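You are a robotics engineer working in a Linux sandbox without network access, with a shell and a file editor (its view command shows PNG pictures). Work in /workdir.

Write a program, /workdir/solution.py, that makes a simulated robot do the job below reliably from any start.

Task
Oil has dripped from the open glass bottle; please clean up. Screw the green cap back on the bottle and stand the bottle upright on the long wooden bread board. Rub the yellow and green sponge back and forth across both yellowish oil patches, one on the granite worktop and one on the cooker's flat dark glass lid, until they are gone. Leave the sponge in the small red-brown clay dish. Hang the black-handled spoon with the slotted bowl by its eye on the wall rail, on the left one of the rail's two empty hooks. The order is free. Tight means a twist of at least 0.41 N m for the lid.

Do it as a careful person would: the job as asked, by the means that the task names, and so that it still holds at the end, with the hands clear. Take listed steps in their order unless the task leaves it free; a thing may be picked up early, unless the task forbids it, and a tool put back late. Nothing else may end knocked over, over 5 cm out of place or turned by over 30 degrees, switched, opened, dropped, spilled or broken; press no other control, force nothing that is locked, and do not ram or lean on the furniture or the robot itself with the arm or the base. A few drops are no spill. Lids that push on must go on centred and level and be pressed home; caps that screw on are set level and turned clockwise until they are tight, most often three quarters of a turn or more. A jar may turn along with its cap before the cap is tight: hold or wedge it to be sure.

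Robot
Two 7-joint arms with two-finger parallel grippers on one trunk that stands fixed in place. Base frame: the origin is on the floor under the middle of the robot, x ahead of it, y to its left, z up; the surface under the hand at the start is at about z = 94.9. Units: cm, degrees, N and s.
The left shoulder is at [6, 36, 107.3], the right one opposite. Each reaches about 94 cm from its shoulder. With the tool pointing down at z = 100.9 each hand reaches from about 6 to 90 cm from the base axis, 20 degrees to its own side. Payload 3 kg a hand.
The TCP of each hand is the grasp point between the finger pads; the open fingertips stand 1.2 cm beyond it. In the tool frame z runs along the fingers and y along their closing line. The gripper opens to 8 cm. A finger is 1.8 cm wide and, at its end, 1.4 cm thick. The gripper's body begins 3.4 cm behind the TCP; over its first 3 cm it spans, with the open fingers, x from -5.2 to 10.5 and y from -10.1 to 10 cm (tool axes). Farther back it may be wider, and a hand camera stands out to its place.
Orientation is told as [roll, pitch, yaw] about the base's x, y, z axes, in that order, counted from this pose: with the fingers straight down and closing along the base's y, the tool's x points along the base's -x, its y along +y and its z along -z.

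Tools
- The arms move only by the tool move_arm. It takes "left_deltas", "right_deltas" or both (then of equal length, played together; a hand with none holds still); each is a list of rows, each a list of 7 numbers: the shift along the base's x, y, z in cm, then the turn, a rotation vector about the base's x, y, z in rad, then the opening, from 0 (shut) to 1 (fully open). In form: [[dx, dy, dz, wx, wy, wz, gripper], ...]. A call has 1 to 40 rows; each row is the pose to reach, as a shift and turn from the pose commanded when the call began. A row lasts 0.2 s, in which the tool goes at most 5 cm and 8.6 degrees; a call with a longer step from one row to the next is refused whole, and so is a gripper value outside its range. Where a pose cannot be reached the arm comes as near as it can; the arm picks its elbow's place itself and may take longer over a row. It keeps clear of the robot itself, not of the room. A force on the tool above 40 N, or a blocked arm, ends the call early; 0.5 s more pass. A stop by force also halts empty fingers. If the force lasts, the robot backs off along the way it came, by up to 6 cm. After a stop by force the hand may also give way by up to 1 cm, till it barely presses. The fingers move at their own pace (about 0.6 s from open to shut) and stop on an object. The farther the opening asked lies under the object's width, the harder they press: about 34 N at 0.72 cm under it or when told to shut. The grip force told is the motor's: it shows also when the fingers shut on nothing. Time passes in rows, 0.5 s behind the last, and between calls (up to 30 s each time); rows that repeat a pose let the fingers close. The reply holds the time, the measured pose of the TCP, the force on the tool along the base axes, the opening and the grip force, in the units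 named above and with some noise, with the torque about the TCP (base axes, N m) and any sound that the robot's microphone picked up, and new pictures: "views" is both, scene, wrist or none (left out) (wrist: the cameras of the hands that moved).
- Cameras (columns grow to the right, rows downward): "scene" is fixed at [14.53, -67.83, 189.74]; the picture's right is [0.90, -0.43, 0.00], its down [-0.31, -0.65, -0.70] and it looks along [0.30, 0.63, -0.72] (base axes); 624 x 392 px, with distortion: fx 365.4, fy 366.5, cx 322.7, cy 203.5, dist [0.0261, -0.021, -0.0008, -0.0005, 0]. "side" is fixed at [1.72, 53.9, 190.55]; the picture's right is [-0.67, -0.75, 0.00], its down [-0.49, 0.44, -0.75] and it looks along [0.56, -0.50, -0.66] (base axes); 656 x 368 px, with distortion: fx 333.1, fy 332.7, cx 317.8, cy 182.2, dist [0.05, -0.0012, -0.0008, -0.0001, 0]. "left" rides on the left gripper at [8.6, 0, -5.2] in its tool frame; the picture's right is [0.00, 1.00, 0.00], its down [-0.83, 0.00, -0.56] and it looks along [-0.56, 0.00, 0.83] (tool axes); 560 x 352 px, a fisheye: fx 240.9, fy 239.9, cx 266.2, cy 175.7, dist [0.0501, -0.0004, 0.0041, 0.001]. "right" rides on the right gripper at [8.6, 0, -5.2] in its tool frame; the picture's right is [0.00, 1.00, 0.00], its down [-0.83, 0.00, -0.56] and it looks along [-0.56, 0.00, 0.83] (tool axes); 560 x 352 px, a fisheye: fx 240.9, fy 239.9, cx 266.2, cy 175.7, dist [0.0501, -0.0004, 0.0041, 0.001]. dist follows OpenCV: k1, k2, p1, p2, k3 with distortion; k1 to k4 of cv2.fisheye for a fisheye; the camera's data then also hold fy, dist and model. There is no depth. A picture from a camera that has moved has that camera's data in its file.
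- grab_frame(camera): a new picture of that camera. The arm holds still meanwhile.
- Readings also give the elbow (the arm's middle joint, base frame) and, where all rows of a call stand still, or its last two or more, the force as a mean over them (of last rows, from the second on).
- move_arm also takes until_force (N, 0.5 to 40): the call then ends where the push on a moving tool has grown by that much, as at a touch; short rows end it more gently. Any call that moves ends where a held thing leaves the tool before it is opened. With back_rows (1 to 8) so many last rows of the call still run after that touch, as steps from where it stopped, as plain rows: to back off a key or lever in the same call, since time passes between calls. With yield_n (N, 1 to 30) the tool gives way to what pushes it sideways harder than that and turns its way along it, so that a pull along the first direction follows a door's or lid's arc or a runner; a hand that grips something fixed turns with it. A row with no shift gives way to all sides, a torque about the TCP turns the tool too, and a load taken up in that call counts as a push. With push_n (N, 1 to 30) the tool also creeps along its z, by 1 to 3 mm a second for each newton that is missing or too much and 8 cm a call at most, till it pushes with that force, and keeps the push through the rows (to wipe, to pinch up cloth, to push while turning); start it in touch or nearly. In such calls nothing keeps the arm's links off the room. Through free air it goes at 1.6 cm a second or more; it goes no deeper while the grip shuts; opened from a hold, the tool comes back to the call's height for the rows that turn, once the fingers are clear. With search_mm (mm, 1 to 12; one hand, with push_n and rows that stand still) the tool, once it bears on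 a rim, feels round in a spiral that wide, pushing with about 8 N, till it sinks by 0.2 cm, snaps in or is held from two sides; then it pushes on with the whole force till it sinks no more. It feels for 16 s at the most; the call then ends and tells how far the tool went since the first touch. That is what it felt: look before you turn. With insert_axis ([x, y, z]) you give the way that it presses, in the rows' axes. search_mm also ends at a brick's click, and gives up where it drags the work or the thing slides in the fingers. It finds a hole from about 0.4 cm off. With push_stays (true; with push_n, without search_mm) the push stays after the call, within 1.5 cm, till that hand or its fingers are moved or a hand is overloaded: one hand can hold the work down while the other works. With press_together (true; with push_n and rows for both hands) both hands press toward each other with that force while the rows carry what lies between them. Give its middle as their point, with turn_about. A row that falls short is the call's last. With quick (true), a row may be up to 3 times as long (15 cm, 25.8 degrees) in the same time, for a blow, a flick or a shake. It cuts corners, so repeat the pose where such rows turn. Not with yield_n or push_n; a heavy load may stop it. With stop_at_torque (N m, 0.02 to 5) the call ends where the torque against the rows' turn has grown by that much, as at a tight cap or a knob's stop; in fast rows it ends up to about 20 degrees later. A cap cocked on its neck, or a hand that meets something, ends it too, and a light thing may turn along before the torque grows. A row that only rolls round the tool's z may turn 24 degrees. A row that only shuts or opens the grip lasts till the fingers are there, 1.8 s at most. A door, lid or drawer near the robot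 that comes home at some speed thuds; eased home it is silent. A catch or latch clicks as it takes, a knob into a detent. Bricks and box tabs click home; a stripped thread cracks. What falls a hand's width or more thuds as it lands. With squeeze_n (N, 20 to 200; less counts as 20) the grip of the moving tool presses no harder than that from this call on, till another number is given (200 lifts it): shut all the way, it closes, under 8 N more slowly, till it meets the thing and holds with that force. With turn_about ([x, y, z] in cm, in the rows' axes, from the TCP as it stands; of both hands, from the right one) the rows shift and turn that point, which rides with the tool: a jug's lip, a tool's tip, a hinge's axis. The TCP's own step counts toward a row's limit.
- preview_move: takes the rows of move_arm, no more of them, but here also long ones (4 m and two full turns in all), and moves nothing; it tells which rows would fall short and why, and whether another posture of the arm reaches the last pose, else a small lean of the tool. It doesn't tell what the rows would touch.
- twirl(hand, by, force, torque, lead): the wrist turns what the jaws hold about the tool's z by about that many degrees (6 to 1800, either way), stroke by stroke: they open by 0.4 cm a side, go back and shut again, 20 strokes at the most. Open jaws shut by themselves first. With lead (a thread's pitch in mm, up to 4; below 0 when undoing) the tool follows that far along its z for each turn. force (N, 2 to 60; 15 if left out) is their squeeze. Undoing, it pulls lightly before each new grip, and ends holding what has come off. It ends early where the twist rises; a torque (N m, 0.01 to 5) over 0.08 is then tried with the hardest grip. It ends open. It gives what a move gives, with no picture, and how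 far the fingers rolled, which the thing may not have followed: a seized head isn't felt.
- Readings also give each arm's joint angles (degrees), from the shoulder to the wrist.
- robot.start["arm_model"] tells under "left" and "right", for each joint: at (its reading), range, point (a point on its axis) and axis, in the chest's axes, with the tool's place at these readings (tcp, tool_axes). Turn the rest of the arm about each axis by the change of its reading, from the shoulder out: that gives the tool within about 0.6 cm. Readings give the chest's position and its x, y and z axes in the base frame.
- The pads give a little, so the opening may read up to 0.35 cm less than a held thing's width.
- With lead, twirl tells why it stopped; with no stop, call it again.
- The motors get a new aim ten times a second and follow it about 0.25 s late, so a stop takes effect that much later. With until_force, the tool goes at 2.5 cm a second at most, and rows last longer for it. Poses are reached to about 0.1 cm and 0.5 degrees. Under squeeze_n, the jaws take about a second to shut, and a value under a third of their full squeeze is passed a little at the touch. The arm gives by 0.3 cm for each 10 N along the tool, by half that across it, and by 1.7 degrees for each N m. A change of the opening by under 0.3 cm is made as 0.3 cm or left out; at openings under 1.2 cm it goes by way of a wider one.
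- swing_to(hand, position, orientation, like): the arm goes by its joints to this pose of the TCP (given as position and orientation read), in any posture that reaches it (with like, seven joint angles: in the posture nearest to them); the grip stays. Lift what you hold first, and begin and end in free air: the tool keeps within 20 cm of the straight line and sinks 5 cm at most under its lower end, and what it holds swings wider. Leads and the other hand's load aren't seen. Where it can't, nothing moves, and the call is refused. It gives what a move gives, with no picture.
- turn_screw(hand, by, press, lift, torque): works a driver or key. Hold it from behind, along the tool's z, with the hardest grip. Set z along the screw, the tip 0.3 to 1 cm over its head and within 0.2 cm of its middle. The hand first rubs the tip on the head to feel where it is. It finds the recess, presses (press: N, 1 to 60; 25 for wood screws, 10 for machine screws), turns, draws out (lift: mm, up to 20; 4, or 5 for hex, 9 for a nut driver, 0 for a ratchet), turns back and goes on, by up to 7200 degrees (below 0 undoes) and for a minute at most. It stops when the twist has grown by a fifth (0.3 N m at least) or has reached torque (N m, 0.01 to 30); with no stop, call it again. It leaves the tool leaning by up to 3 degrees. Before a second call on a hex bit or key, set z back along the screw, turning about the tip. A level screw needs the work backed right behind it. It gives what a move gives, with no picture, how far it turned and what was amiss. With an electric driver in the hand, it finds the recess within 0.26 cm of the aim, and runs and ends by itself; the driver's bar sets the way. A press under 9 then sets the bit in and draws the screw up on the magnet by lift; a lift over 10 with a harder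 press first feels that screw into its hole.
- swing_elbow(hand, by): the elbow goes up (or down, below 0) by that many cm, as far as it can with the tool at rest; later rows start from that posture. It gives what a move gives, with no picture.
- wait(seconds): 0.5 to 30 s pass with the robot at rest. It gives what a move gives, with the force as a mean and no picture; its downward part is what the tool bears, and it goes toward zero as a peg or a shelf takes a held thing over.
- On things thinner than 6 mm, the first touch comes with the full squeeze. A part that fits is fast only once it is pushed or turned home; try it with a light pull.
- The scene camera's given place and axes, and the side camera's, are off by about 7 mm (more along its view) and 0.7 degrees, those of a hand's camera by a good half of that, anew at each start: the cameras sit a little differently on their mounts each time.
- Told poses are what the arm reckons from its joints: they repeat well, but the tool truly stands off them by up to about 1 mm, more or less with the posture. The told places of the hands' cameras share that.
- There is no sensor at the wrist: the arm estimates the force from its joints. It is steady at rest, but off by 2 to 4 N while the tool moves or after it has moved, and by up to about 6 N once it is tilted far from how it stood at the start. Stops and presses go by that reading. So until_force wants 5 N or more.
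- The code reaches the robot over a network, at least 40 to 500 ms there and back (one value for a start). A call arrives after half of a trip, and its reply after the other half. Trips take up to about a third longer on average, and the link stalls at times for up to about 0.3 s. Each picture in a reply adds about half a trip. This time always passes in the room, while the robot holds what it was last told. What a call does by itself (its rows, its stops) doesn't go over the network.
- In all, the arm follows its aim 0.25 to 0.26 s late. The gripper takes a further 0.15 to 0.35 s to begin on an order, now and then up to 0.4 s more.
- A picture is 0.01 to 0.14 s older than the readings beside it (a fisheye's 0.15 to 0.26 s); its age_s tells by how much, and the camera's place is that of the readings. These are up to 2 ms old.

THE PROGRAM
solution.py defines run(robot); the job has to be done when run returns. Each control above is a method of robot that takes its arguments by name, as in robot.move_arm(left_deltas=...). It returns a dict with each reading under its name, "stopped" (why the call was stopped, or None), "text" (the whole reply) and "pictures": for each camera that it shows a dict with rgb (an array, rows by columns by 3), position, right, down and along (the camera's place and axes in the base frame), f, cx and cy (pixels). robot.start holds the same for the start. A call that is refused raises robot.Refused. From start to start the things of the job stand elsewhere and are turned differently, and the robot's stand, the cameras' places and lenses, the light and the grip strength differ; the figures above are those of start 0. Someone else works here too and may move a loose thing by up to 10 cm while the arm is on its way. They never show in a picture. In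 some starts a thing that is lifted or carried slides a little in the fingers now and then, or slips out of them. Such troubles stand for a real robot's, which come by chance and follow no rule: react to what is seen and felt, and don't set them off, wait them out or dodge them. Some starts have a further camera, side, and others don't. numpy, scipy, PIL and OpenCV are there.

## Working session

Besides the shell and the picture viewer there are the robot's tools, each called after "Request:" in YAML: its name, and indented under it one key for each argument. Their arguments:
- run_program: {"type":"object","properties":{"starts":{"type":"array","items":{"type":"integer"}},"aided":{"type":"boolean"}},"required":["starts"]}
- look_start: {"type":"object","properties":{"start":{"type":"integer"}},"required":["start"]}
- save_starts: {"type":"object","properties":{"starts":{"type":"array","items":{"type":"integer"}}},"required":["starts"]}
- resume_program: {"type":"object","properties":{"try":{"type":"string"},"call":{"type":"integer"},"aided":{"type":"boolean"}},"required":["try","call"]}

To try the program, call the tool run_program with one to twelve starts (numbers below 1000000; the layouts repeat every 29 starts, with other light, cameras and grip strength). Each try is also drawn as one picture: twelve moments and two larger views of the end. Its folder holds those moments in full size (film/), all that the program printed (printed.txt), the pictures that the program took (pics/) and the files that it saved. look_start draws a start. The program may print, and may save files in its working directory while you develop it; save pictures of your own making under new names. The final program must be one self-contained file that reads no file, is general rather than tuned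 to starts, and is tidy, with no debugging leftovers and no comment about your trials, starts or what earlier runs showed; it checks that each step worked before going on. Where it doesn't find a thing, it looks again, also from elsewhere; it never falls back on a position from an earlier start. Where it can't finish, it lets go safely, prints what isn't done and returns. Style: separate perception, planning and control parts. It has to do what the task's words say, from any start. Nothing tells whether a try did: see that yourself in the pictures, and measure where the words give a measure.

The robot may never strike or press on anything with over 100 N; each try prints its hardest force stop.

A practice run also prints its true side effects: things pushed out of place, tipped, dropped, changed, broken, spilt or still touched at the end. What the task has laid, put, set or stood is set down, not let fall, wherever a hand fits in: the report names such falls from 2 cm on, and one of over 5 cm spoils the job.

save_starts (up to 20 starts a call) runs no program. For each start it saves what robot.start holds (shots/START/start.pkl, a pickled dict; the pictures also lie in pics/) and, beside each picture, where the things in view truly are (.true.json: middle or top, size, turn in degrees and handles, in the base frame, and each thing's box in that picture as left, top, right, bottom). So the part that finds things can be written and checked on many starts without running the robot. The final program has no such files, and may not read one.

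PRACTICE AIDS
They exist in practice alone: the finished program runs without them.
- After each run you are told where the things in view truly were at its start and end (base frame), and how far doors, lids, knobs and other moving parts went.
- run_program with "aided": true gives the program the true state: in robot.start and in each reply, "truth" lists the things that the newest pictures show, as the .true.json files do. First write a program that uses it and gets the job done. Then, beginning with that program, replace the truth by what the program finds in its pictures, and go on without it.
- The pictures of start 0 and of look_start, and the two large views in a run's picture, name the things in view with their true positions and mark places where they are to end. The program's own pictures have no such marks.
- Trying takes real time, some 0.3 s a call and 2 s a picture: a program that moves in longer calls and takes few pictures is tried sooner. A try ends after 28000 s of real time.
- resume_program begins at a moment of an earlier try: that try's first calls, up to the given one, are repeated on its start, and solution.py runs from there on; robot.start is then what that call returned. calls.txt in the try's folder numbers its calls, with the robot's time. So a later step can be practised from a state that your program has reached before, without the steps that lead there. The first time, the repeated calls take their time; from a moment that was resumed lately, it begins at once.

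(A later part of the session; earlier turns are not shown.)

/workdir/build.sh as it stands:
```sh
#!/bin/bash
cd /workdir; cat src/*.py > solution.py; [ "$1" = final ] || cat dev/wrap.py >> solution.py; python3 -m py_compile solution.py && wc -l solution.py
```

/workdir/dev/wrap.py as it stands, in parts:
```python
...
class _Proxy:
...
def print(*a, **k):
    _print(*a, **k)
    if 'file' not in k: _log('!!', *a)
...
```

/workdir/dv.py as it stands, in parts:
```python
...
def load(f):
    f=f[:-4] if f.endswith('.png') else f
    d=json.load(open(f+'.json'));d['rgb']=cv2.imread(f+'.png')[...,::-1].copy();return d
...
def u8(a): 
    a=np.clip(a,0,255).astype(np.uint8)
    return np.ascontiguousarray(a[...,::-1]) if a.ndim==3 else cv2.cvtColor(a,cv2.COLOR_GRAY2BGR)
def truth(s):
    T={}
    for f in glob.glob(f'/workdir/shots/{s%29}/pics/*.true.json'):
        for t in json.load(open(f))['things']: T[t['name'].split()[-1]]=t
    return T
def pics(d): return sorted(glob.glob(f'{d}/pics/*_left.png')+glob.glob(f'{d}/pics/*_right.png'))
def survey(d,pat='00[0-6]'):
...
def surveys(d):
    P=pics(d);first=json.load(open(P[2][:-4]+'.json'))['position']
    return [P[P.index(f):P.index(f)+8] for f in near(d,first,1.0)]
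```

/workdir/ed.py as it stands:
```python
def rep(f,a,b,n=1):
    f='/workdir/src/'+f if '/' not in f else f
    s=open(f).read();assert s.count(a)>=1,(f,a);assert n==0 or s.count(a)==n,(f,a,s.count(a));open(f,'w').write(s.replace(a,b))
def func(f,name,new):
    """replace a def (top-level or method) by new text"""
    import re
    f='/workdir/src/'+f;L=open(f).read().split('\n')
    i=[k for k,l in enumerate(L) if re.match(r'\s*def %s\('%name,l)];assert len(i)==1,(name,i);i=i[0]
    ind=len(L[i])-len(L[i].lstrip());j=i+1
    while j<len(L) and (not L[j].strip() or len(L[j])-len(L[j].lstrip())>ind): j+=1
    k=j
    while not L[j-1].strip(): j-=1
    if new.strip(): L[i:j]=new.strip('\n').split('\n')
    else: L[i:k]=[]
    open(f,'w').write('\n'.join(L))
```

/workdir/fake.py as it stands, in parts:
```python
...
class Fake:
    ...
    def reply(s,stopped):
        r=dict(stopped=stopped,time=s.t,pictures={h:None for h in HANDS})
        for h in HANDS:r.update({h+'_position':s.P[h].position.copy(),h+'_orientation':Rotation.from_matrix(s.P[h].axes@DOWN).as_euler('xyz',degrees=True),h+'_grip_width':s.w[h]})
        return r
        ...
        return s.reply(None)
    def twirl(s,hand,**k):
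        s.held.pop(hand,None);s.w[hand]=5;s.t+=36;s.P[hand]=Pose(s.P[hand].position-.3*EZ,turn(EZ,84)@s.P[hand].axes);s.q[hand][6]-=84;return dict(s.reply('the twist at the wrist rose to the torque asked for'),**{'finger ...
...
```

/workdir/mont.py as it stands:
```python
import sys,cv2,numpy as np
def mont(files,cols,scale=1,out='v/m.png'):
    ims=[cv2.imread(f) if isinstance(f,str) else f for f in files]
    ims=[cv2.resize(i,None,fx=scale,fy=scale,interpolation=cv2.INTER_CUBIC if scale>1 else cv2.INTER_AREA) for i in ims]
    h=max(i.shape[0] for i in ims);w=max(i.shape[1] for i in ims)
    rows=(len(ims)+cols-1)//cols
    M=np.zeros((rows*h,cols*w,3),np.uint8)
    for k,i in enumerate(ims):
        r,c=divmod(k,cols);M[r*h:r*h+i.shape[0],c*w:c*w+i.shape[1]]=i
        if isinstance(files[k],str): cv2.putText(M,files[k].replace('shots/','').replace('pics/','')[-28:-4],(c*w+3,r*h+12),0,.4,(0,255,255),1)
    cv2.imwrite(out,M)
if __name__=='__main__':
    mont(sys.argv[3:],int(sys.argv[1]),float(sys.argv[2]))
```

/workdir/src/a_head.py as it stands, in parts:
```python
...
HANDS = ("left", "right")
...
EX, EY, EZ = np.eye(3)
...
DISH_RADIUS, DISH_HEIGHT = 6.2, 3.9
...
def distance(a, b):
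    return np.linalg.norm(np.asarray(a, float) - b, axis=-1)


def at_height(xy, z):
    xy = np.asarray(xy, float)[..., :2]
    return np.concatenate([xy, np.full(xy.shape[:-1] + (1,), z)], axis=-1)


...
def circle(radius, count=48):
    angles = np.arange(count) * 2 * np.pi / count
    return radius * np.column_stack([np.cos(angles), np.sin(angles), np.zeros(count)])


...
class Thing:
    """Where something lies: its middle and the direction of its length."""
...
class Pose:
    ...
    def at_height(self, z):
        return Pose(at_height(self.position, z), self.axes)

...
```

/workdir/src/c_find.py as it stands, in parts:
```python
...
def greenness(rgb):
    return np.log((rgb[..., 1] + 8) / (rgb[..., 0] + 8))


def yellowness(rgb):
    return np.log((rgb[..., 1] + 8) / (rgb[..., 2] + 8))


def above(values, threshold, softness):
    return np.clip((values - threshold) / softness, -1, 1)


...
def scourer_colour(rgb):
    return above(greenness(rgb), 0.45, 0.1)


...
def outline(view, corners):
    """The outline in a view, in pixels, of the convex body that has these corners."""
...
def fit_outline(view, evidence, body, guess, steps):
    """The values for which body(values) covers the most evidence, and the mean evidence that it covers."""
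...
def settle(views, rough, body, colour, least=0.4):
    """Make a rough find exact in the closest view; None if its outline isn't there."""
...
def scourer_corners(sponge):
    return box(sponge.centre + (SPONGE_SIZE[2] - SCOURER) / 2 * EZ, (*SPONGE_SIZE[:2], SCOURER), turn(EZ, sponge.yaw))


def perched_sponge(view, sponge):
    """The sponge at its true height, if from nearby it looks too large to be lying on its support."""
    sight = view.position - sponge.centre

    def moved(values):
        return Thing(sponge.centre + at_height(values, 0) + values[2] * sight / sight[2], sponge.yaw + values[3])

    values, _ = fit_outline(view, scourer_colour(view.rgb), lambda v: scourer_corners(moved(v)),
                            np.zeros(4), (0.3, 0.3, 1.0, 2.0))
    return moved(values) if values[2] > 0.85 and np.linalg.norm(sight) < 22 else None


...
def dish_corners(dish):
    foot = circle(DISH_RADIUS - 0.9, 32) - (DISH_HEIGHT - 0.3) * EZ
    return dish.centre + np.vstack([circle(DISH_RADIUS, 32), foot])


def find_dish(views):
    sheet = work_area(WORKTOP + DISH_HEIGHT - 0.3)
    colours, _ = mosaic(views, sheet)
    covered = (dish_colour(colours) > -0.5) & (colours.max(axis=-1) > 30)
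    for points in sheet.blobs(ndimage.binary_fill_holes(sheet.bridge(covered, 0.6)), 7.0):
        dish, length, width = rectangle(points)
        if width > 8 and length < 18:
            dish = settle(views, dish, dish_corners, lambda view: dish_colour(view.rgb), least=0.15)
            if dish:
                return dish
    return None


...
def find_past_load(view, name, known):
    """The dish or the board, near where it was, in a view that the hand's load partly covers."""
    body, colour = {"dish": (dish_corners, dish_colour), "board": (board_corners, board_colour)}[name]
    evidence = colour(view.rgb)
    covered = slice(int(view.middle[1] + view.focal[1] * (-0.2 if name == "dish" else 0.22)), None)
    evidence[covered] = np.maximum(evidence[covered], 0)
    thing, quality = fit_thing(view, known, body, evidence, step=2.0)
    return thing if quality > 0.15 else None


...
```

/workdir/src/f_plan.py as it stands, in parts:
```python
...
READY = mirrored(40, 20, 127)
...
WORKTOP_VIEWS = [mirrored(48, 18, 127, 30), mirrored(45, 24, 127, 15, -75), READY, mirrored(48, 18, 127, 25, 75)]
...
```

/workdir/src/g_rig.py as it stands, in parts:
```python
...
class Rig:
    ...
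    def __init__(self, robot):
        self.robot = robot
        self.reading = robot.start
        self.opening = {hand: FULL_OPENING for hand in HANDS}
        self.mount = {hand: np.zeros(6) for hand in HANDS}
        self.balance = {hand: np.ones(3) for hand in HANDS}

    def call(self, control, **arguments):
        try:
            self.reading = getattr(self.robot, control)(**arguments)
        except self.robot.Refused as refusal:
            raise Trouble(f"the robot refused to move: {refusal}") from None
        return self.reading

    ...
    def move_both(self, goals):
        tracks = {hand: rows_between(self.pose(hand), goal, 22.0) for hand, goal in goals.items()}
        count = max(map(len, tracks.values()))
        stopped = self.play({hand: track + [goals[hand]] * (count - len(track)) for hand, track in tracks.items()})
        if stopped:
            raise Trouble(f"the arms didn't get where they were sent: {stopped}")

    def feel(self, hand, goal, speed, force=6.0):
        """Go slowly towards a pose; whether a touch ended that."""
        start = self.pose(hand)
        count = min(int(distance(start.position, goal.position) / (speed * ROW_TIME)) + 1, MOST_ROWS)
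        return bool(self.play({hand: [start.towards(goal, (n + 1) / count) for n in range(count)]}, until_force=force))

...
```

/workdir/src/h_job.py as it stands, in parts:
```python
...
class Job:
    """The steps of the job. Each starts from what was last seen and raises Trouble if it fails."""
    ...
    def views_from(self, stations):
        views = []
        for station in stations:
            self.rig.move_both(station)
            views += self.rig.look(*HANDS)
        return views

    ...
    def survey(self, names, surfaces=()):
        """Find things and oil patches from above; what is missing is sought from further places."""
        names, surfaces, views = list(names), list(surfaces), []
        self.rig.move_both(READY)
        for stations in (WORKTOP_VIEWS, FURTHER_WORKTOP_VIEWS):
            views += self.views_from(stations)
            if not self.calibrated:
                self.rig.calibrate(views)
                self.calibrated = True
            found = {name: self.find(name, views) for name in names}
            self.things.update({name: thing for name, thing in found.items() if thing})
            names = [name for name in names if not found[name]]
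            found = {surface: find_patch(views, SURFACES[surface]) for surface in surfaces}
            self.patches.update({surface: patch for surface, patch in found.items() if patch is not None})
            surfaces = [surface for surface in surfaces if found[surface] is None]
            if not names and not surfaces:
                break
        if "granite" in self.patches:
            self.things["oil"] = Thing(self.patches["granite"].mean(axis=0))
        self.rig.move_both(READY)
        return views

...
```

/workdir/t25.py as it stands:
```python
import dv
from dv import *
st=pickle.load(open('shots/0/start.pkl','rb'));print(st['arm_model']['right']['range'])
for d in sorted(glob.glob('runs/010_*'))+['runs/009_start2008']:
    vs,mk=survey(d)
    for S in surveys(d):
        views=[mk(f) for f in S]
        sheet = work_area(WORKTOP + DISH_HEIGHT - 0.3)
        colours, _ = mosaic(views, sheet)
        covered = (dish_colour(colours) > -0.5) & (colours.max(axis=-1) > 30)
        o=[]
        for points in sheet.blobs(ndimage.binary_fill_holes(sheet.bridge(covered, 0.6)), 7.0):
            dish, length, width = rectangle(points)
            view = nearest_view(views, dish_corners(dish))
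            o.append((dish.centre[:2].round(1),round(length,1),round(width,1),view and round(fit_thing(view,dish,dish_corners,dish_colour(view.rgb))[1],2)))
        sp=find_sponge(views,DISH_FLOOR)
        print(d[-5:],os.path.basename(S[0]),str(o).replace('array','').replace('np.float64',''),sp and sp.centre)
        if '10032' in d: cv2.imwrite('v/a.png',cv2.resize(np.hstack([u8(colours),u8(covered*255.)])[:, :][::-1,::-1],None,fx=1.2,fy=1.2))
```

View /workdir/v/a.png

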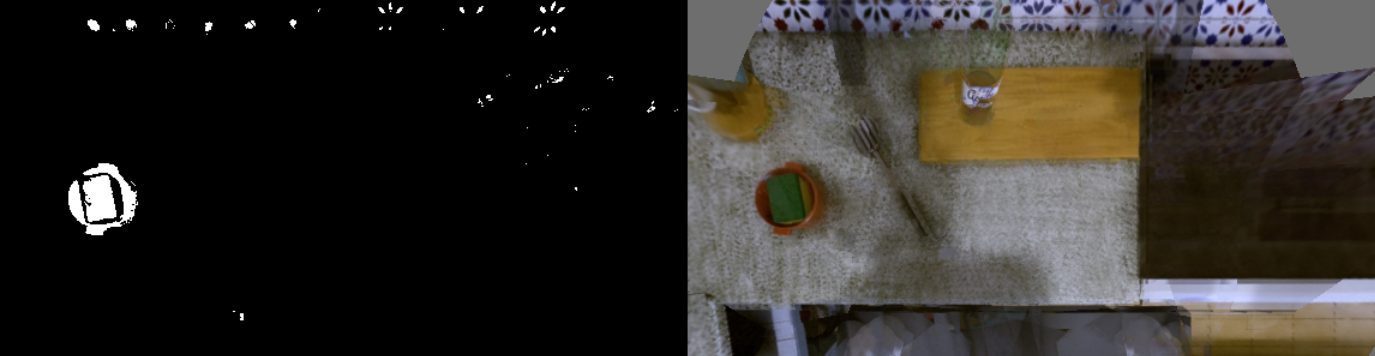

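```bash
cd /workdir && python3 - <<'EOF'
from ed import *
func('c_find.py','dish_colour','''
def dish_colour(rgb):
    """The sponge may lie in the dish, so its green and its yellow count neither for nor against."""
    sponge = np.maximum(scourer_colour(rgb), above(yellowness(rgb), 0.55, 0.1))
    return np.maximum(-above(greenness(rgb), -0.45, 0.1), np.minimum(sponge, 0))
''')
EOF
python3 t25.py; cat t24.py | head -30
```

```text
[[-164.0, 164.0], [-99.0, 99.0], [-164.0, 164.0], [6.0, 174.0], [-164.0, 164.0], [-33.0, 179.0], [-209.0, 119.0]]
10007 005_left.png [(([68.5, -4.2]), 48.8, 19.3, (0.0)), (([ 43.5, -50.6]), 48.8, 18.5, (-0.09)), (([44.4, 44.3]), 14.0, 12.9, (0.88)), (([68.5, 55.1]), 14.2, 11.0, None), (([ 19.8, -55. ]), 26.5, 3.5, (0.01))] [ 44.09 -19.37  97.2 ]
10007 031_left.png [(([68.5, -4. ]), 48.5, 19.3, (0.0)), (([ 43.8, -50.6]), 48.8, 18.5, (-0.11)), (([44.6, 44.3]), 14.1, 12.9, (0.89)), (([68.4, 55.4]), 13.8, 10.8, None), (([ 19.6, -49.5]), 15.5, 3.2, (0.01))] [ 44.11 -19.37  97.2 ]
10007 129_left.png [(([68.5, -4. ]), 48.5, 19.3, (0.0)), (([ 43.3, -50.6]), 48.8, 17.9, (-0.13)), (([44.4, 44.2]), 14.5, 12.2, (0.86)), (([68.4, 56.2]), 11.5, 10.8, None), (([ 19.8, -55. ]), 27.0, 3.5, (0.01)), (([39. ,  6.6]), 9.0, 7.2, (-0.42))] [38.74  6.48 97.2 ]
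10007 164_left.png [(([68.5, -3.9]), 48.3, 19.3, (0.0)), (([ 43. , -50.6]), 48.9, 17.4, (0.0)), (([44.4, 44.2]), 14.5, 12.2, (0.25)), (([68.4, 56.4]), 11.2, 10.2, None), (([ 19.8, -49.6]), 16.2, 3.5, (0.01))] [44.32 45.28 97.2 ]
10016 005_left.png [(([68.2, -4.2]), 48.8, 19.1, (0.0)), (([ 46.1, -50.6]), 48.7, 23.7, (-0.02)), (([47.7, 39.4]), 13.4, 12.6, (0.96)), (([68.6, 54.6]), 14.2, 10.8, None), (([ 19.8, -54.5]), 26.0, 3.5, (0.01))] [ 45.11 -19.69  97.2 ]
10016 053_left.png [(([68.4, -4.5]), 48.5, 19.2, (0.0)), (([ 44.1, -50.6]), 48.8, 19.8, (0.01)), (([47.6, 39.5]), 13.6, 12.6, (0.94)), (([68.4, 54.9]), 13.8, 10.2, None), (([ 19.8, -54.5]), 27.0, 3.5, (0.01))] [ 45.13 -19.74  97.2 ]
10016 142_left.png [(([68.3, -4.3]), 48.5, 19.3, (0.0)), (([ 46.1, -50.6]), 48.8, 23.8, (0.02)), (([47.7, 39.4]), 13.4, 12.2, (0.98)), (([68.4, 54.8]), 14.0, 10.2, None), (([ 19.7, -54.5]), 26.5, 3.5, (0.01)), (([38.2,  6.5]), 7.5, 7.0, (-0.43))] [38.84  6.43 97.2 ]
10016 159_left.png [(([68.4, -4.2]), 48.5, 19.2, (0.0)), (([ 46.1, -50.6]), 48.8, 23.8, (0.03)), (([47.6, 39.4]), 13.6, 12.4, (0.98)), (([68.4, 55. ]), 14.0, 10.2, None), (([ 19.8, -50. ]), 17.0, 3.5, (0.01)), (([38.2,  6.6]), 7.5, 7.2, (-0.42))] [38.9   6.45 97.2 ]
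10025 005_left.png [(([68.4, -8.4]), 47.3, 19.5, (0.0)), (([ 43.6, -52.9]), 44.2, 18.2, (-0.06)), (([49.5, 42.2]), 13.0, 12.5, (0.87)), (([67.9, 49.5]), 12.1, 11.5, (-0.21)), (([ 19.9, -55.9]), 28.7, 3.7, (0.01)), (([ 34.8, -25. ]), 10.0, 8.0, (-0.0))] [ 33.71 -24.86  97.2 ]
10025 089_left.png [(([68.4, -8.5]), 47.6, 19.5, (0.0)), (([ 43.8, -52.8]), 44.5, 18.5, (-0.04)), (([49.2, 42. ]), 13.5, 13.0, (0.87)), (([68.4, 49.4]), 12.8, 10.8, (-0.23)), (([ 19.9, -55.8]), 28.5, 3.8, (0.01)), (([ 34.6, -24.9]), 9.8, 7.8, (-0.01))] [ 33.71 -24.84  97.2 ]
10025 134_left.png [(([68.5, -8.8]), 47.6, 19.6, (0.0)), (([ 43.5, -52.8]), 44.5, 18.0, (-0.1)), (([49.5, 42. ]), 13.5, 12.5, (0.88)), (([68.1, 49.4]), 11.9, 11.8, (-0.23)), (([ 19.9, -55.9]), 28.7, 3.7, (0.01)), (([39.9, -5. ]), 7.8, 7.5, (-0.45))] [40.11 -6.01 97.2 ]
10025 173_left.png [(([68.4, -8.7]), 46.8, 19.6, (0.0)), (([ 43.6, -52.8]), 44.5, 18.2, (-0.04)), (([49.4, 42. ]), 13.5, 12.8, (0.87)), (([68.2, 49.6]), 12.8, 10.5, (-0.23)), (([ 19.8, -55.8]), 28.5, 3.5, (0.01))] [ 39.   -20.86  97.2 ]
10025 190_left.png [(([68.5, -8.6]), 47.8, 19.5, (0.0)), (([ 43.6, -56.6]), 36.8, 18.2, (-0.0)), (([49., 42.]), 13.5, 13.5, (0.85)), (([68.2, 49.5]), 12.5, 10.5, (-0.23)), (([ 19.9, -55.9]), 28.7, 3.7, (0.01))] [ 38.95 -20.89  97.2 ]
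10025 220_left.png [(([68.4, -8.5]), 47.5, 19.6, (0.0)), (([ 43.6, -52.8]), 44.5, 18.2, (-0.0)), (([49.1, 41.5]), 14.5, 13.2, (0.31)), (([ 19.9, -55.9]), 28.7, 3.7, (0.01)), (([68.3, 50.6]), 11.8, 10.4, None)] [49.57 42.84 97.2 ]
10032 005_left.png [(([68.4, -3.6]), 47.8, 19.5, (0.0)), (([ 43.6, -50.6]), 48.7, 18.7, (-0.07)), (([50.9, 45.2]), 14.4, 13.1, (0.9)), (([68.5, 55. ]), 14.5, 11.5, None), (([ 19.8, -54.1]), 25.8, 3.5, (0.01)), (([ 40.6, -17.7]), 8.8, 7.6, (-0.5))] [ 39.9  -18.33  97.2 ]
10032 117_left.png [(([68.3, -4.1]), 48.6, 19.3, (0.0)), (([ 43.2, -46.9]), 41.2, 18.0, (-0.0)), (([50. , 44.5]), 15.2, 13.8, (0.89)), (([68.8, 55.2]), 14.0, 11.5, None), (([ 19.7, -55. ]), 27.5, 3.5, (0.0)), (([39.2,  6.8]), 9.0, 7.0, (-0.41)), (([ 38.5, -71.8]), 7.0, 6.5, (-0.02))] [38.92  6.43 97.2 ]
10032 150_left.png [(([68.5, -3.8]), 48.0, 19.5, (0.0)), (([ 43.2, -50.6]), 48.9, 18.0, (-0.0)), (([50.3, 44.5]), 14.8, 13.8, (0.29)), (([68.8, 56.4]), 11.8, 11.5, None), (([ 19.8, -54.4]), 25.8, 3.5, (0.01))] None
10032 184_left.png [(([68.3, -3.9]), 48.3, 19.4, (0.0)), (([ 43. , -50.6]), 48.8, 17.5, (-0.18)), (([50.3, 45.9]), 14.1, 14.0, (0.28)), (([68.5, 56.4]), 11.8, 11.0, None), (([ 19.9, -55. ]), 27.5, 3.7, (0.0))] [50.82 47.63 97.2 ]
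10032 211_left.png [(([68.3, -3.5]), 48.5, 19.8, (0.0)), (([ 43.6, -50.6]), 48.8, 18.8, (-0.2)), (([50.4, 46.1]), 13.8, 13.4, (0.27)), (([68.2, 56.5]), 11.5, 10.5, None), (([ 19.7, -54.7]), 27.5, 3.5, (0.01))] [50.84 47.62 97.2 ]
10032 246_left.png [(([68.3, -3.7]), 48.8, 19.8, (0.0)), (([ 46. , -50.6]), 48.8, 23.5, (0.14)), (([50.5, 46.3]), 13.8, 13.4, (0.27)), (([68.8, 56.4]), 11.8, 11.5, None), (([ 19.7, -54.9]), 27.2, 3.5, (0.01))] None
t2008 005_left.png [(([68.1, -4.3]), 48.6, 19.5, (0.0)), (([ 45.9, -50.8]), 48.5, 23.2, (-0.08)), (([68.5, 54.8]), 14.0, 12.0, None), (([38.6, 28.8]), 12.8, 12.5, (0.96)), (([ 19.8, -54. ]), 28.0, 3.5, (0.01)), (([ 43. , -19.9]), 7.2, 6.5, (-0.47))] [ 42.54 -19.73  97.2 ]
t2008 109_left.png [(([68.3, -4.4]), 48.8, 19.2, (0.0)), (([ 45.9, -50.8]), 48.5, 23.2, (-0.12)), (([38.8, 28.6]), 13.0, 12.8, (0.96)), (([68.8, 54.8]), 14.0, 11.5, None), (([ 19.8, -54.1]), 27.8, 3.5, (0.01)), (([38.9,  6.5]), 8.8, 7.0, (-0.42))] [38.86  6.3  97.2 ]
t2008 147_left.png [(([68.3, -4.2]), 48.8, 19.2, (0.0)), (([ 46. , -50.8]), 48.5, 23.5, (-0.13)), (([38.8, 28.8]), 13.0, 12.5, (0.38)), (([68.8, 54.8]), 14.0, 11.0, None), (([ 19.7, -54.4]), 26.7, 3.5, (0.01))] [38.32 28.86 97.2 ]
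t2008 169_left.png [(([68.3, -4.3]), 48.5, 19.1, (0.0)), (([ 45.2, -50.6]), 48.8, 22.0, (-0.08)), (([38.5, 28.6]), 12.8, 12.5, (0.38)), (([68.8, 55. ]), 13.5, 11.5, None), (([ 19.7, -54.6]), 26.7, 3.5, (0.01))] [38.35 28.89 97.2 ]
import dv
from dv import *
from t15 import tool
ims=[]
for d in sys.argv[1:]:
    vs,mk=survey(d)
    for f in pics(d)[10:]:
        v=mk(f);t=tool(v)
        if t.axes[0,2]>.95 and t.position[0]>truth(int(d.split('start')[1]))['6']['top'][0]-7:
            e=eye_in_hand(v,t,.6);im=u8(v.rgb)
            if e is not None:
                for r in (EYE_RADIUS-.23,EYE_RADIUS+.23): cv2.polylines(im,[v.pixel(t.place(e+circle(r/np.cos(np.pi/8),8))).round().astype(int)],True,(0,0,255))
            print(f,e,dv.DBG);ims.append(im[0:300,170:370])
mont(ims,7,1.0)
```

```bash
cd /workdir && python3 - <<'EOF'
from ed import *
func('c_find.py','dish_colour','''
def clay_colour(rgb):
    return -above(greenness(rgb), -0.45, 0.1)


def dish_colour(rgb):
    """The sponge may lie in the dish, so its green and its yellow count neither for nor against."""
    sponge = np.maximum(scourer_colour(rgb), above(yellowness(rgb), 0.55, 0.1))
    return np.maximum(clay_colour(rgb), np.minimum(sponge, 0))
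''')
rep('c_find.py','''    covered = (dish_colour(colours) > -0.5) & (colours.max(axis=-1) > 30)''','''    covered = (np.maximum(clay_colour(colours), scourer_colour(colours)) > -0.5) & (colours.max(axis=-1) > 30)''')
EOF
cat > t26.py <<'EOF'
import dv,re
from dv import *
for d in sorted(glob.glob('runs/00[89]_*')+glob.glob('runs/01*_*')):
    vs,mk=survey(d);n=int(d.split('start')[1]);T=np.array(truth(n)['dish']['centre'])
    o=[]
    for S in surveys(d):
        r=find_dish([mk(f) for f in S]);o.append(r and round(float(distance(r.centre[:2],T[:2])),1))
    p=[];z=[]
    for f in pics(d):
        if 'left' not in f: continue
        pos=np.array(json.load(open(f[:-4]+'.json'))['position']);v=None
        if distance(pos[:2]+(8.6,0),T[:2])<11 and 104<pos[2]<109:
            r=find_past_load(mk(f),'dish',Thing(at_height(pos+(8.6,0,0),98.5)));p.append(r and (r.centre-T)[:2].round(1).tolist())
        if distance(pos[:2]+(8.6,0),T[:2])<3 and 112<pos[2]<115:
            v=mk(f);sp=settle([v],Thing(at_height(T,97.2)),scourer_corners,lambda v:scourer_colour(v.rgb))
            if sp:
                sight=v.position-sp.centre
                val,_=fit_outline(v,scourer_colour(v.rgb),lambda x:scourer_corners(Thing(sp.centre+at_height(x,0)+x[2]*sight/sight[2],sp.yaw+x[3])),np.zeros(4),(.3,.3,1,2));z.append(round(float(val[2]),2))
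    print(n,o,p,z)
EOF
python3 t26.py
```

```text
1005 [0.3, 0.3, 0.3] [[-1.0, -0.3]] [0.45]
32 [0.5, 0.5, 0.9] [[-0.4, -0.2]] [0.36]
48 [0.2, 0.1] [[-0.4, -0.2]] [0.36]
64 [0.1, 0.1] [[-0.4, -0.1]] [0.43]
2008 [0.2, 0.2, 0.1, 0.1] [[-0.3, 0.0]] [0.24]
3023 [0.2, 0.2] [[-0.2, 0.0]] [0.28]
4011 [0.0, 0.1] [[-0.3, 0.0]] [0.3]
5010 [0.3, 0.3] [[-0.1, -0.1]] [0.21]
6026 [0.3, 0.3] [[-1.1, -0.1]] [0.47]
7023 [0.1, 0.1] [[-0.3, 0.0]] [0.41]
8020 [0.1, 0.0] [[-0.4, 0.4]] [0.43]
9018 [0.3, 0.2] [[-0.2, 0.1]] [0.48]
10007 [0.3, 0.3, 0.2, 0.4] [[-0.3, 0.3], [-0.3, 0.0]] [0.58]
10016 [0.1, 0.1, 0.1, 0.1] [[-0.3, 0.1]] [0.37]
10025 [0.3, 0.4, 0.3, 0.4, 0.4, 0.4] [[-1.1, 0.8]] [0.34]
10032 [0.3, 0.3, 0.4, 1.9, 1.9, 1.9] [[0.3, -0.2], [-1.2, 0.5]] [0.93, 0.92, 0.99, 0.52]
```

```bash
cd /workdir && grep -h find_past_load runs/010_start10025/log.txt runs/009_start6026/log.txt runs/008_start1005/log.txt; cat > t27.py <<'EOF'
import dv,re
from dv import *
ims=[]
for d in ['runs/010_start10025','runs/010_start10032','runs/009_start6026','runs/009_start4011']:
    vs,mk=survey(d);n=int(d.split('start')[1]);T=np.array(truth(n)['dish']['centre'])
    for f in pics(d):
        if 'left' not in f: continue
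        pos=np.array(json.load(open(f[:-4]+'.json'))['position']);v=None
        if distance(pos[:2]+(8.6,0),T[:2])<3 and 104<pos[2]<109:
            v=mk(f);r=find_past_load(v,'dish',Thing(at_height(pos+(8.6,0,0),98.5)))
            im=u8(v.rgb);e=u8(dish_colour(v.rgb)*127+128)
            for i in (im,e):
                cv2.polylines(i,[outline(v,dish_corners(r)).round().astype(int)],True,(255,0,0));cv2.polylines(i,[outline(v,dish_corners(Thing(at_height(T,98.5)))).round().astype(int)],True,(0,255,255))
            ims+= [im[:300,80:460],e[:300,80:460]]
mont(ims,4,0.9)
EOF
python3 t27.py
```

```text
    = find_past_load (([70.21, -8.44, 96.2 ]), -89.4)  0.0s
    = find_past_load (([49.18, 42.47, 98.5 ]), -93.6)  0.0s
    = find_past_load (([69.98,  1.57, 96.2 ]), -89.2)  0.0s
    = find_past_load (([44.23, 46.68, 98.5 ]), 44.3)  0.0s
    = find_past_load (([70.  ,  1.33, 96.2 ]), -89.2)  0.0s
    = find_past_load (([51.23, 44.89, 98.5 ]), 1800.0)  0.0s
```

View /workdir/v/m.png

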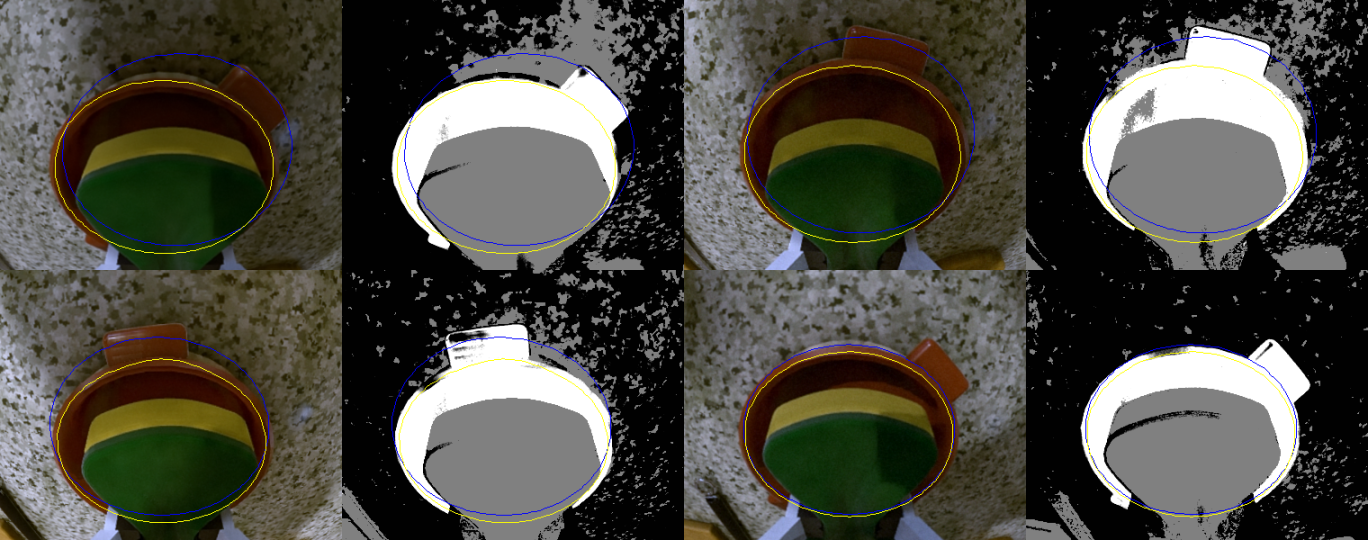

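```bash
cd /workdir && python3 - <<'EOF'
from ed import *
rep('c_find.py','above(yellowness(rgb), 0.55, 0.1))\n    return np.maximum(clay','above(yellowness(rgb), 0.95, 0.1))\n    return np.maximum(clay')
rep('c_find.py','np.vstack([circle(DISH_RADIUS, 32), foot])','np.vstack([circle(DISH_RADIUS, 32) + 0.3 * EZ, foot])')
rep('c_find.py','{"dish": (dish_corners, dish_colour)','{"dish": (dish_corners, clay_colour)')
rep('c_find.py','values[2] > 0.85 and','values[2] > 1.5 and')
EOF
python3 t26.py
```

```text
1005 [0.2, 0.3, 0.3] [[-0.6, -0.1]] [0.45]
32 [0.3, 0.4, 0.6] [[-0.4, -0.0]] [0.36]
48 [0.1, 0.2] [[-0.4, -0.1]] [0.36]
64 [0.1, 0.1] [[-0.4, -0.0]] [0.43]
2008 [0.3, 0.2, 0.2, 0.1] [[-0.4, 0.0]] [0.24]
3023 [0.3, 0.3] [[-0.3, -0.0]] [0.28]
4011 [0.1, 0.1] [[-0.4, -0.0]] [0.3]
5010 [0.4, 0.3] [[-0.2, -0.1]] [0.21]
6026 [0.1, 0.3] [[-0.4, 0.0]] [0.47]
7023 [0.2, 0.2] [[-0.4, -0.0]] [0.41]
8020 [0.0, 0.1] [[-0.4, 0.2]] [0.43]
9018 [0.1, 0.1] [[-0.2, 0.1]] [0.48]
10007 [0.0, 0.1, 0.0, 0.2] [[-0.2, 0.2], [-0.3, 0.0]] [0.58]
10016 [0.1, 0.1, 0.2, 0.1] [[-0.3, 0.1]] [0.37]
10025 [0.2, 0.3, 0.2, 0.2, 0.2, 0.2] [[-0.2, -0.0]] [0.34]
10032 [0.2, 0.1, 0.2, 1.7, 1.8, 1.7] [[0.5, 0.2], [-0.5, 0.2]] [0.93, 0.92, 0.99, 0.52]
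```

```bash
cd /workdir && python3 - <<'EOF'
from ed import *
rep('g_rig.py','''        self.balance = {hand: np.ones(3) for hand in HANDS}
''','''        self.balance = {hand: np.ones(3) for hand in HANDS}
        self.ready_posture = {}
''')
rep('g_rig.py','''    def feel(self, hand''','''    def get_ready(self):
        """Take both hands to their ready poses, and elbows that have wandered back to where they first were."""
        self.move_both(READY)
        for hand in HANDS:
            joints = np.array(self.reading[f"{hand}_joint angles"], float)
            posture = self.ready_posture.setdefault(hand, joints)
            if np.abs(joints - posture).max() > 14:
                with suppress(Trouble):
                    self.call("swing_to", hand=hand, position=READY[hand].position.tolist(), orientation=[0, 0, 0],
                              like=posture.tolist())

    def feel(self, hand''')
rep('h_job.py','self.rig.move_both(READY)','self.rig.get_ready()',3)
s=open('fake.py').read()
s=s.replace("h+'_grip_width':s.w[h]}","h+'_grip_width':s.w[h],h+'_joint angles':s.q[h].copy()}").replace("    def twirl(","""    def swing_to(s,hand,position,orientation,like):
        s.q[hand]=np.array(like);return s.reply(None)
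    def twirl(""")
open('fake.py','w').write(s)
EOF
python3 fake.py x 3; cat > dev/t_swing.py <<'EOF'
def run(robot):
    j = Job(_Proxy(robot)); j.rig.ready_posture = {'right': np.array([29,-31,-3,0,0,0,0.]), 'left': np.array([25,-31,0,0,0,0,0.])}
    j.rig.ready_posture = {'right': np.array(RP), 'left': np.array(LP)}
    j.rig.get_ready(); print(j.rig.reading['text'])
    j.views_from(WORKTOP_VIEWS[:2]); j.rig.get_ready()
EOF
grep -E "^2 t" runs/010_start10032/log.txt
```

```text
3  [] t375 calls 134 margin 12 bottle [-0. 10.] 3.4 left bottle/bottle_held | 3.0 right _spoon [] 2s
2 t3.7 look_round/survey/move_both L [40.02, 20.06, 127.01] [0.0, 0.1, 0.0] F [-1.8, -0.7, 0.9] M [0.21, 0.04, 0.17] w 8.01 0.0 q [  8 -32  12 120   6  92  18]  
2 t3.7 look_round/survey/move_both R [40.0, -19.91, 126.94] [0.0, 0.1, 0.0] F [2.2, -2.4, 0.1] M [0.08, 0.08, 0.21] w 8.01 0.1 q [ 29 -31  -3 120  -1  91  27]  
```

```bash
cd /workdir && ./build.sh && (echo; echo "LP=[8,-32,12,120,6,92,18.];RP=[29,-31,-3,120,-1,91,27.]"; cat dev/t_swing.py) >> solution.py
```

```text
1659 solution.py
```

Request:
resume_program:
  try: "010_start10032"
  call: 192

```text
start 10032: the program ran to its end; ended at 482 s after 8 calls; force stops 0; side effects: none; picture: runs/011_start10032/film.png
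truly, at the start (base frame, cm): screw-top oil bottle middle [40.3, 16.9, 107.3], turned -64.0 degrees; long bread board middle [70.0, -3.5, 95.7], turned -89.0 degrees; sponge middle [40.1, -18.4, 96.5]; small clay dish middle [50.6, 45.8, 96.8], turned 169.0 degrees; slotted spoon middle [66.6, 23.2, 95.7], turned -90.0 degrees; tool rail hook 6 top [84.8, -8.0, 137.1], turned -90.0 degrees
truly, at the end (base frame, cm): screw-top oil bottle middle [69.9, 8.1, 108.9], turned -91.0 degrees; long bread board middle [70.0, -3.5, 95.7], turned -89.0 degrees; sponge middle [50.7, 47.4, 97.4]; small clay dish middle [50.7, 47.3, 96.8], turned 170.0 degrees; slotted spoon middle [66.6, 23.2, 95.7], turned -90.0 degrees; tool rail hook 6 top [84.8, -8.0, 137.1], turned -90.0 degrees; lid middle [69.9, 8.1, 120.9], turned -5.0 degrees
truly, parts that move: top green drawer slides from 0 (shut) to 390 (open) mm: 0 at the start, 0 to 0 on the way, 0 at the end; oven dial turns from 0 (shut) to 240 (open) degrees: 0 at the start, 0 to 0 on the way, 0 at the end; cooker glass lid turns from 0 (shut) to 90 (open) degrees: -0 at the start, -0 to -0 on the way, -0 at the end; front left burner knob turns from 0 (shut) to 180 (open) degrees: 0 at the start, 0 to 0 on the way, 0 at the end; back left burner knob turns from 0 (shut) to 180 (open) degrees: 0 at the start, 0 to 0 on the way, 0 at the end; middle burner knob turns from 0 (shut) to 180 (open) degrees: 0 at the start, 0 to 0 on the way, 0 at the end; microwave start button slides from 0 (shut) to 3 (open) mm: -0 at the start, -0 to -0 on the way, -0 at the end; microwave stop button slides from 0 (shut) to 3 (open) mm: -0 at the start, -0 to -0 on the way, -0 at the end
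time: 470.2
left_position: [40.01, 19.97, 126.95]
left_orientation: [0.1, -0.1, 0.1]
left_force: [0.0, -0.7, 0.7]
left_ft_torque: [0.07, -0.07, 0.04]
left_grip_width: 7.98
left_grasp_force: 0.1
left_joint angles: [8.2, -32.3, 12.0, 120.0, 6.2, 91.7, 18.6]
left_elbow: [-4.19, 35.69, 138.31]
right_position: [40.02, -19.96, 126.99]
right_orientation: [0.1, 0.2, -0.1]
right_force: [-0.8, 0.5, -0.6]
right_ft_torque: [-0.13, -0.21, 0.11]
right_grip_width: 7.98
right_grasp_force: 0.1
right_joint angles: [28.7, -31.3, -2.6, 120.0, -1.1, 91.4, 26.6]
right_elbow: [-2.0, -40.79, 138.59]
chest position: [0.02, 0.0, 107.31]
chest axes: [[1.0, 0.0001, -0.0001], [-0.0001, 1.0, 0.0], [0.0001, 0.0, 1.0]]
```

```bash
cd /workdir && for d in runs/00[789]_* runs/010_*; do echo $(basename $d) $(grep -E "^2 t" $d/log.txt | sed -E 's/.* q //'); done; ./build.sh
```

```text
007_start0 [ 28 3 -10 84 11 122 21] [ 6 3 12 84 10 122 22]
007_start1 [ 27 3 -9 84 11 122 21] [ 20 3 -2 84 11 122 22]
007_start17 [ 19 3 -1 84 11 122 21] [ 26 3 -8 84 11 122 21]
007_start5 [ 26 3 -8 84 11 122 21] [ 15 3 4 84 10 122 21]
008_start1005 [ 8 -32 12 120 6 92 18] [ 20 -31 4 120 2 91 23]
008_start32 [ 25 -31 0 120 0 91 25] [ 10 -32 11 120 6 92 19]
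008_start48 [ 28 -31 -2 120 -1 92 26] [ 29 -31 -3 120 -1 91 27]
008_start64 [ 28 -31 -2 120 -1 91 26] [ 16 -32 7 120 4 92 21]
009_start2008 [ 31 -31 -4 120 -2 91 27] [ 24 -31 1 120 0 91 25]
009_start3023 [ 31 -31 -4 120 -2 91 27] [ 22 -31 2 120 1 92 24]
009_start4011 [ 33 -32 -5 120 -3 92 28] [ 24 -31 1 120 0 91 25]
009_start5010 [ 16 -32 6 120 3 91 22] [ 16 -32 6 120 3 92 22]
009_start6026 [ 16 -32 6 120 3 92 22] [ 20 -32 4 120 2 91 23]
009_start7023 [ 30 -31 -4 120 -2 91 27] [ 14 -32 8 120 4 92 21]
009_start8020 [ 28 -32 -2 120 -1 92 26] [ 16 -32 6 120 3 92 22]
009_start9018 [ 23 -31 2 120 1 91 24] [ 16 -32 6 120 3 92 22]
010_start10007 [ 17 -32 6 120 3 92 22] [ 29 -32 -3 120 -1 91 26]
010_start10016 [ 16 -32 6 120 3 92 22] [ 24 -32 1 120 0 92 25]
010_start10025 [ 21 -31 3 120 2 91 24] [ 17 -32 6 120 3 91 22]
010_start10032 [ 8 -32 12 120 6 92 18] [ 29 -31 -3 120 -1 91 27]
1659 solution.py
```

```bash
python3 -c "
for L in (4,8,10,11,12,13,14,15,18,21,24,26): print(20010+29*L*3+L,end=', ')
print(20010%29)"
```

```text
20362, 20714, 20890, 20978, 21066, 21154, 21242, 21330, 21594, 21858, 22122, 22298, 0
```

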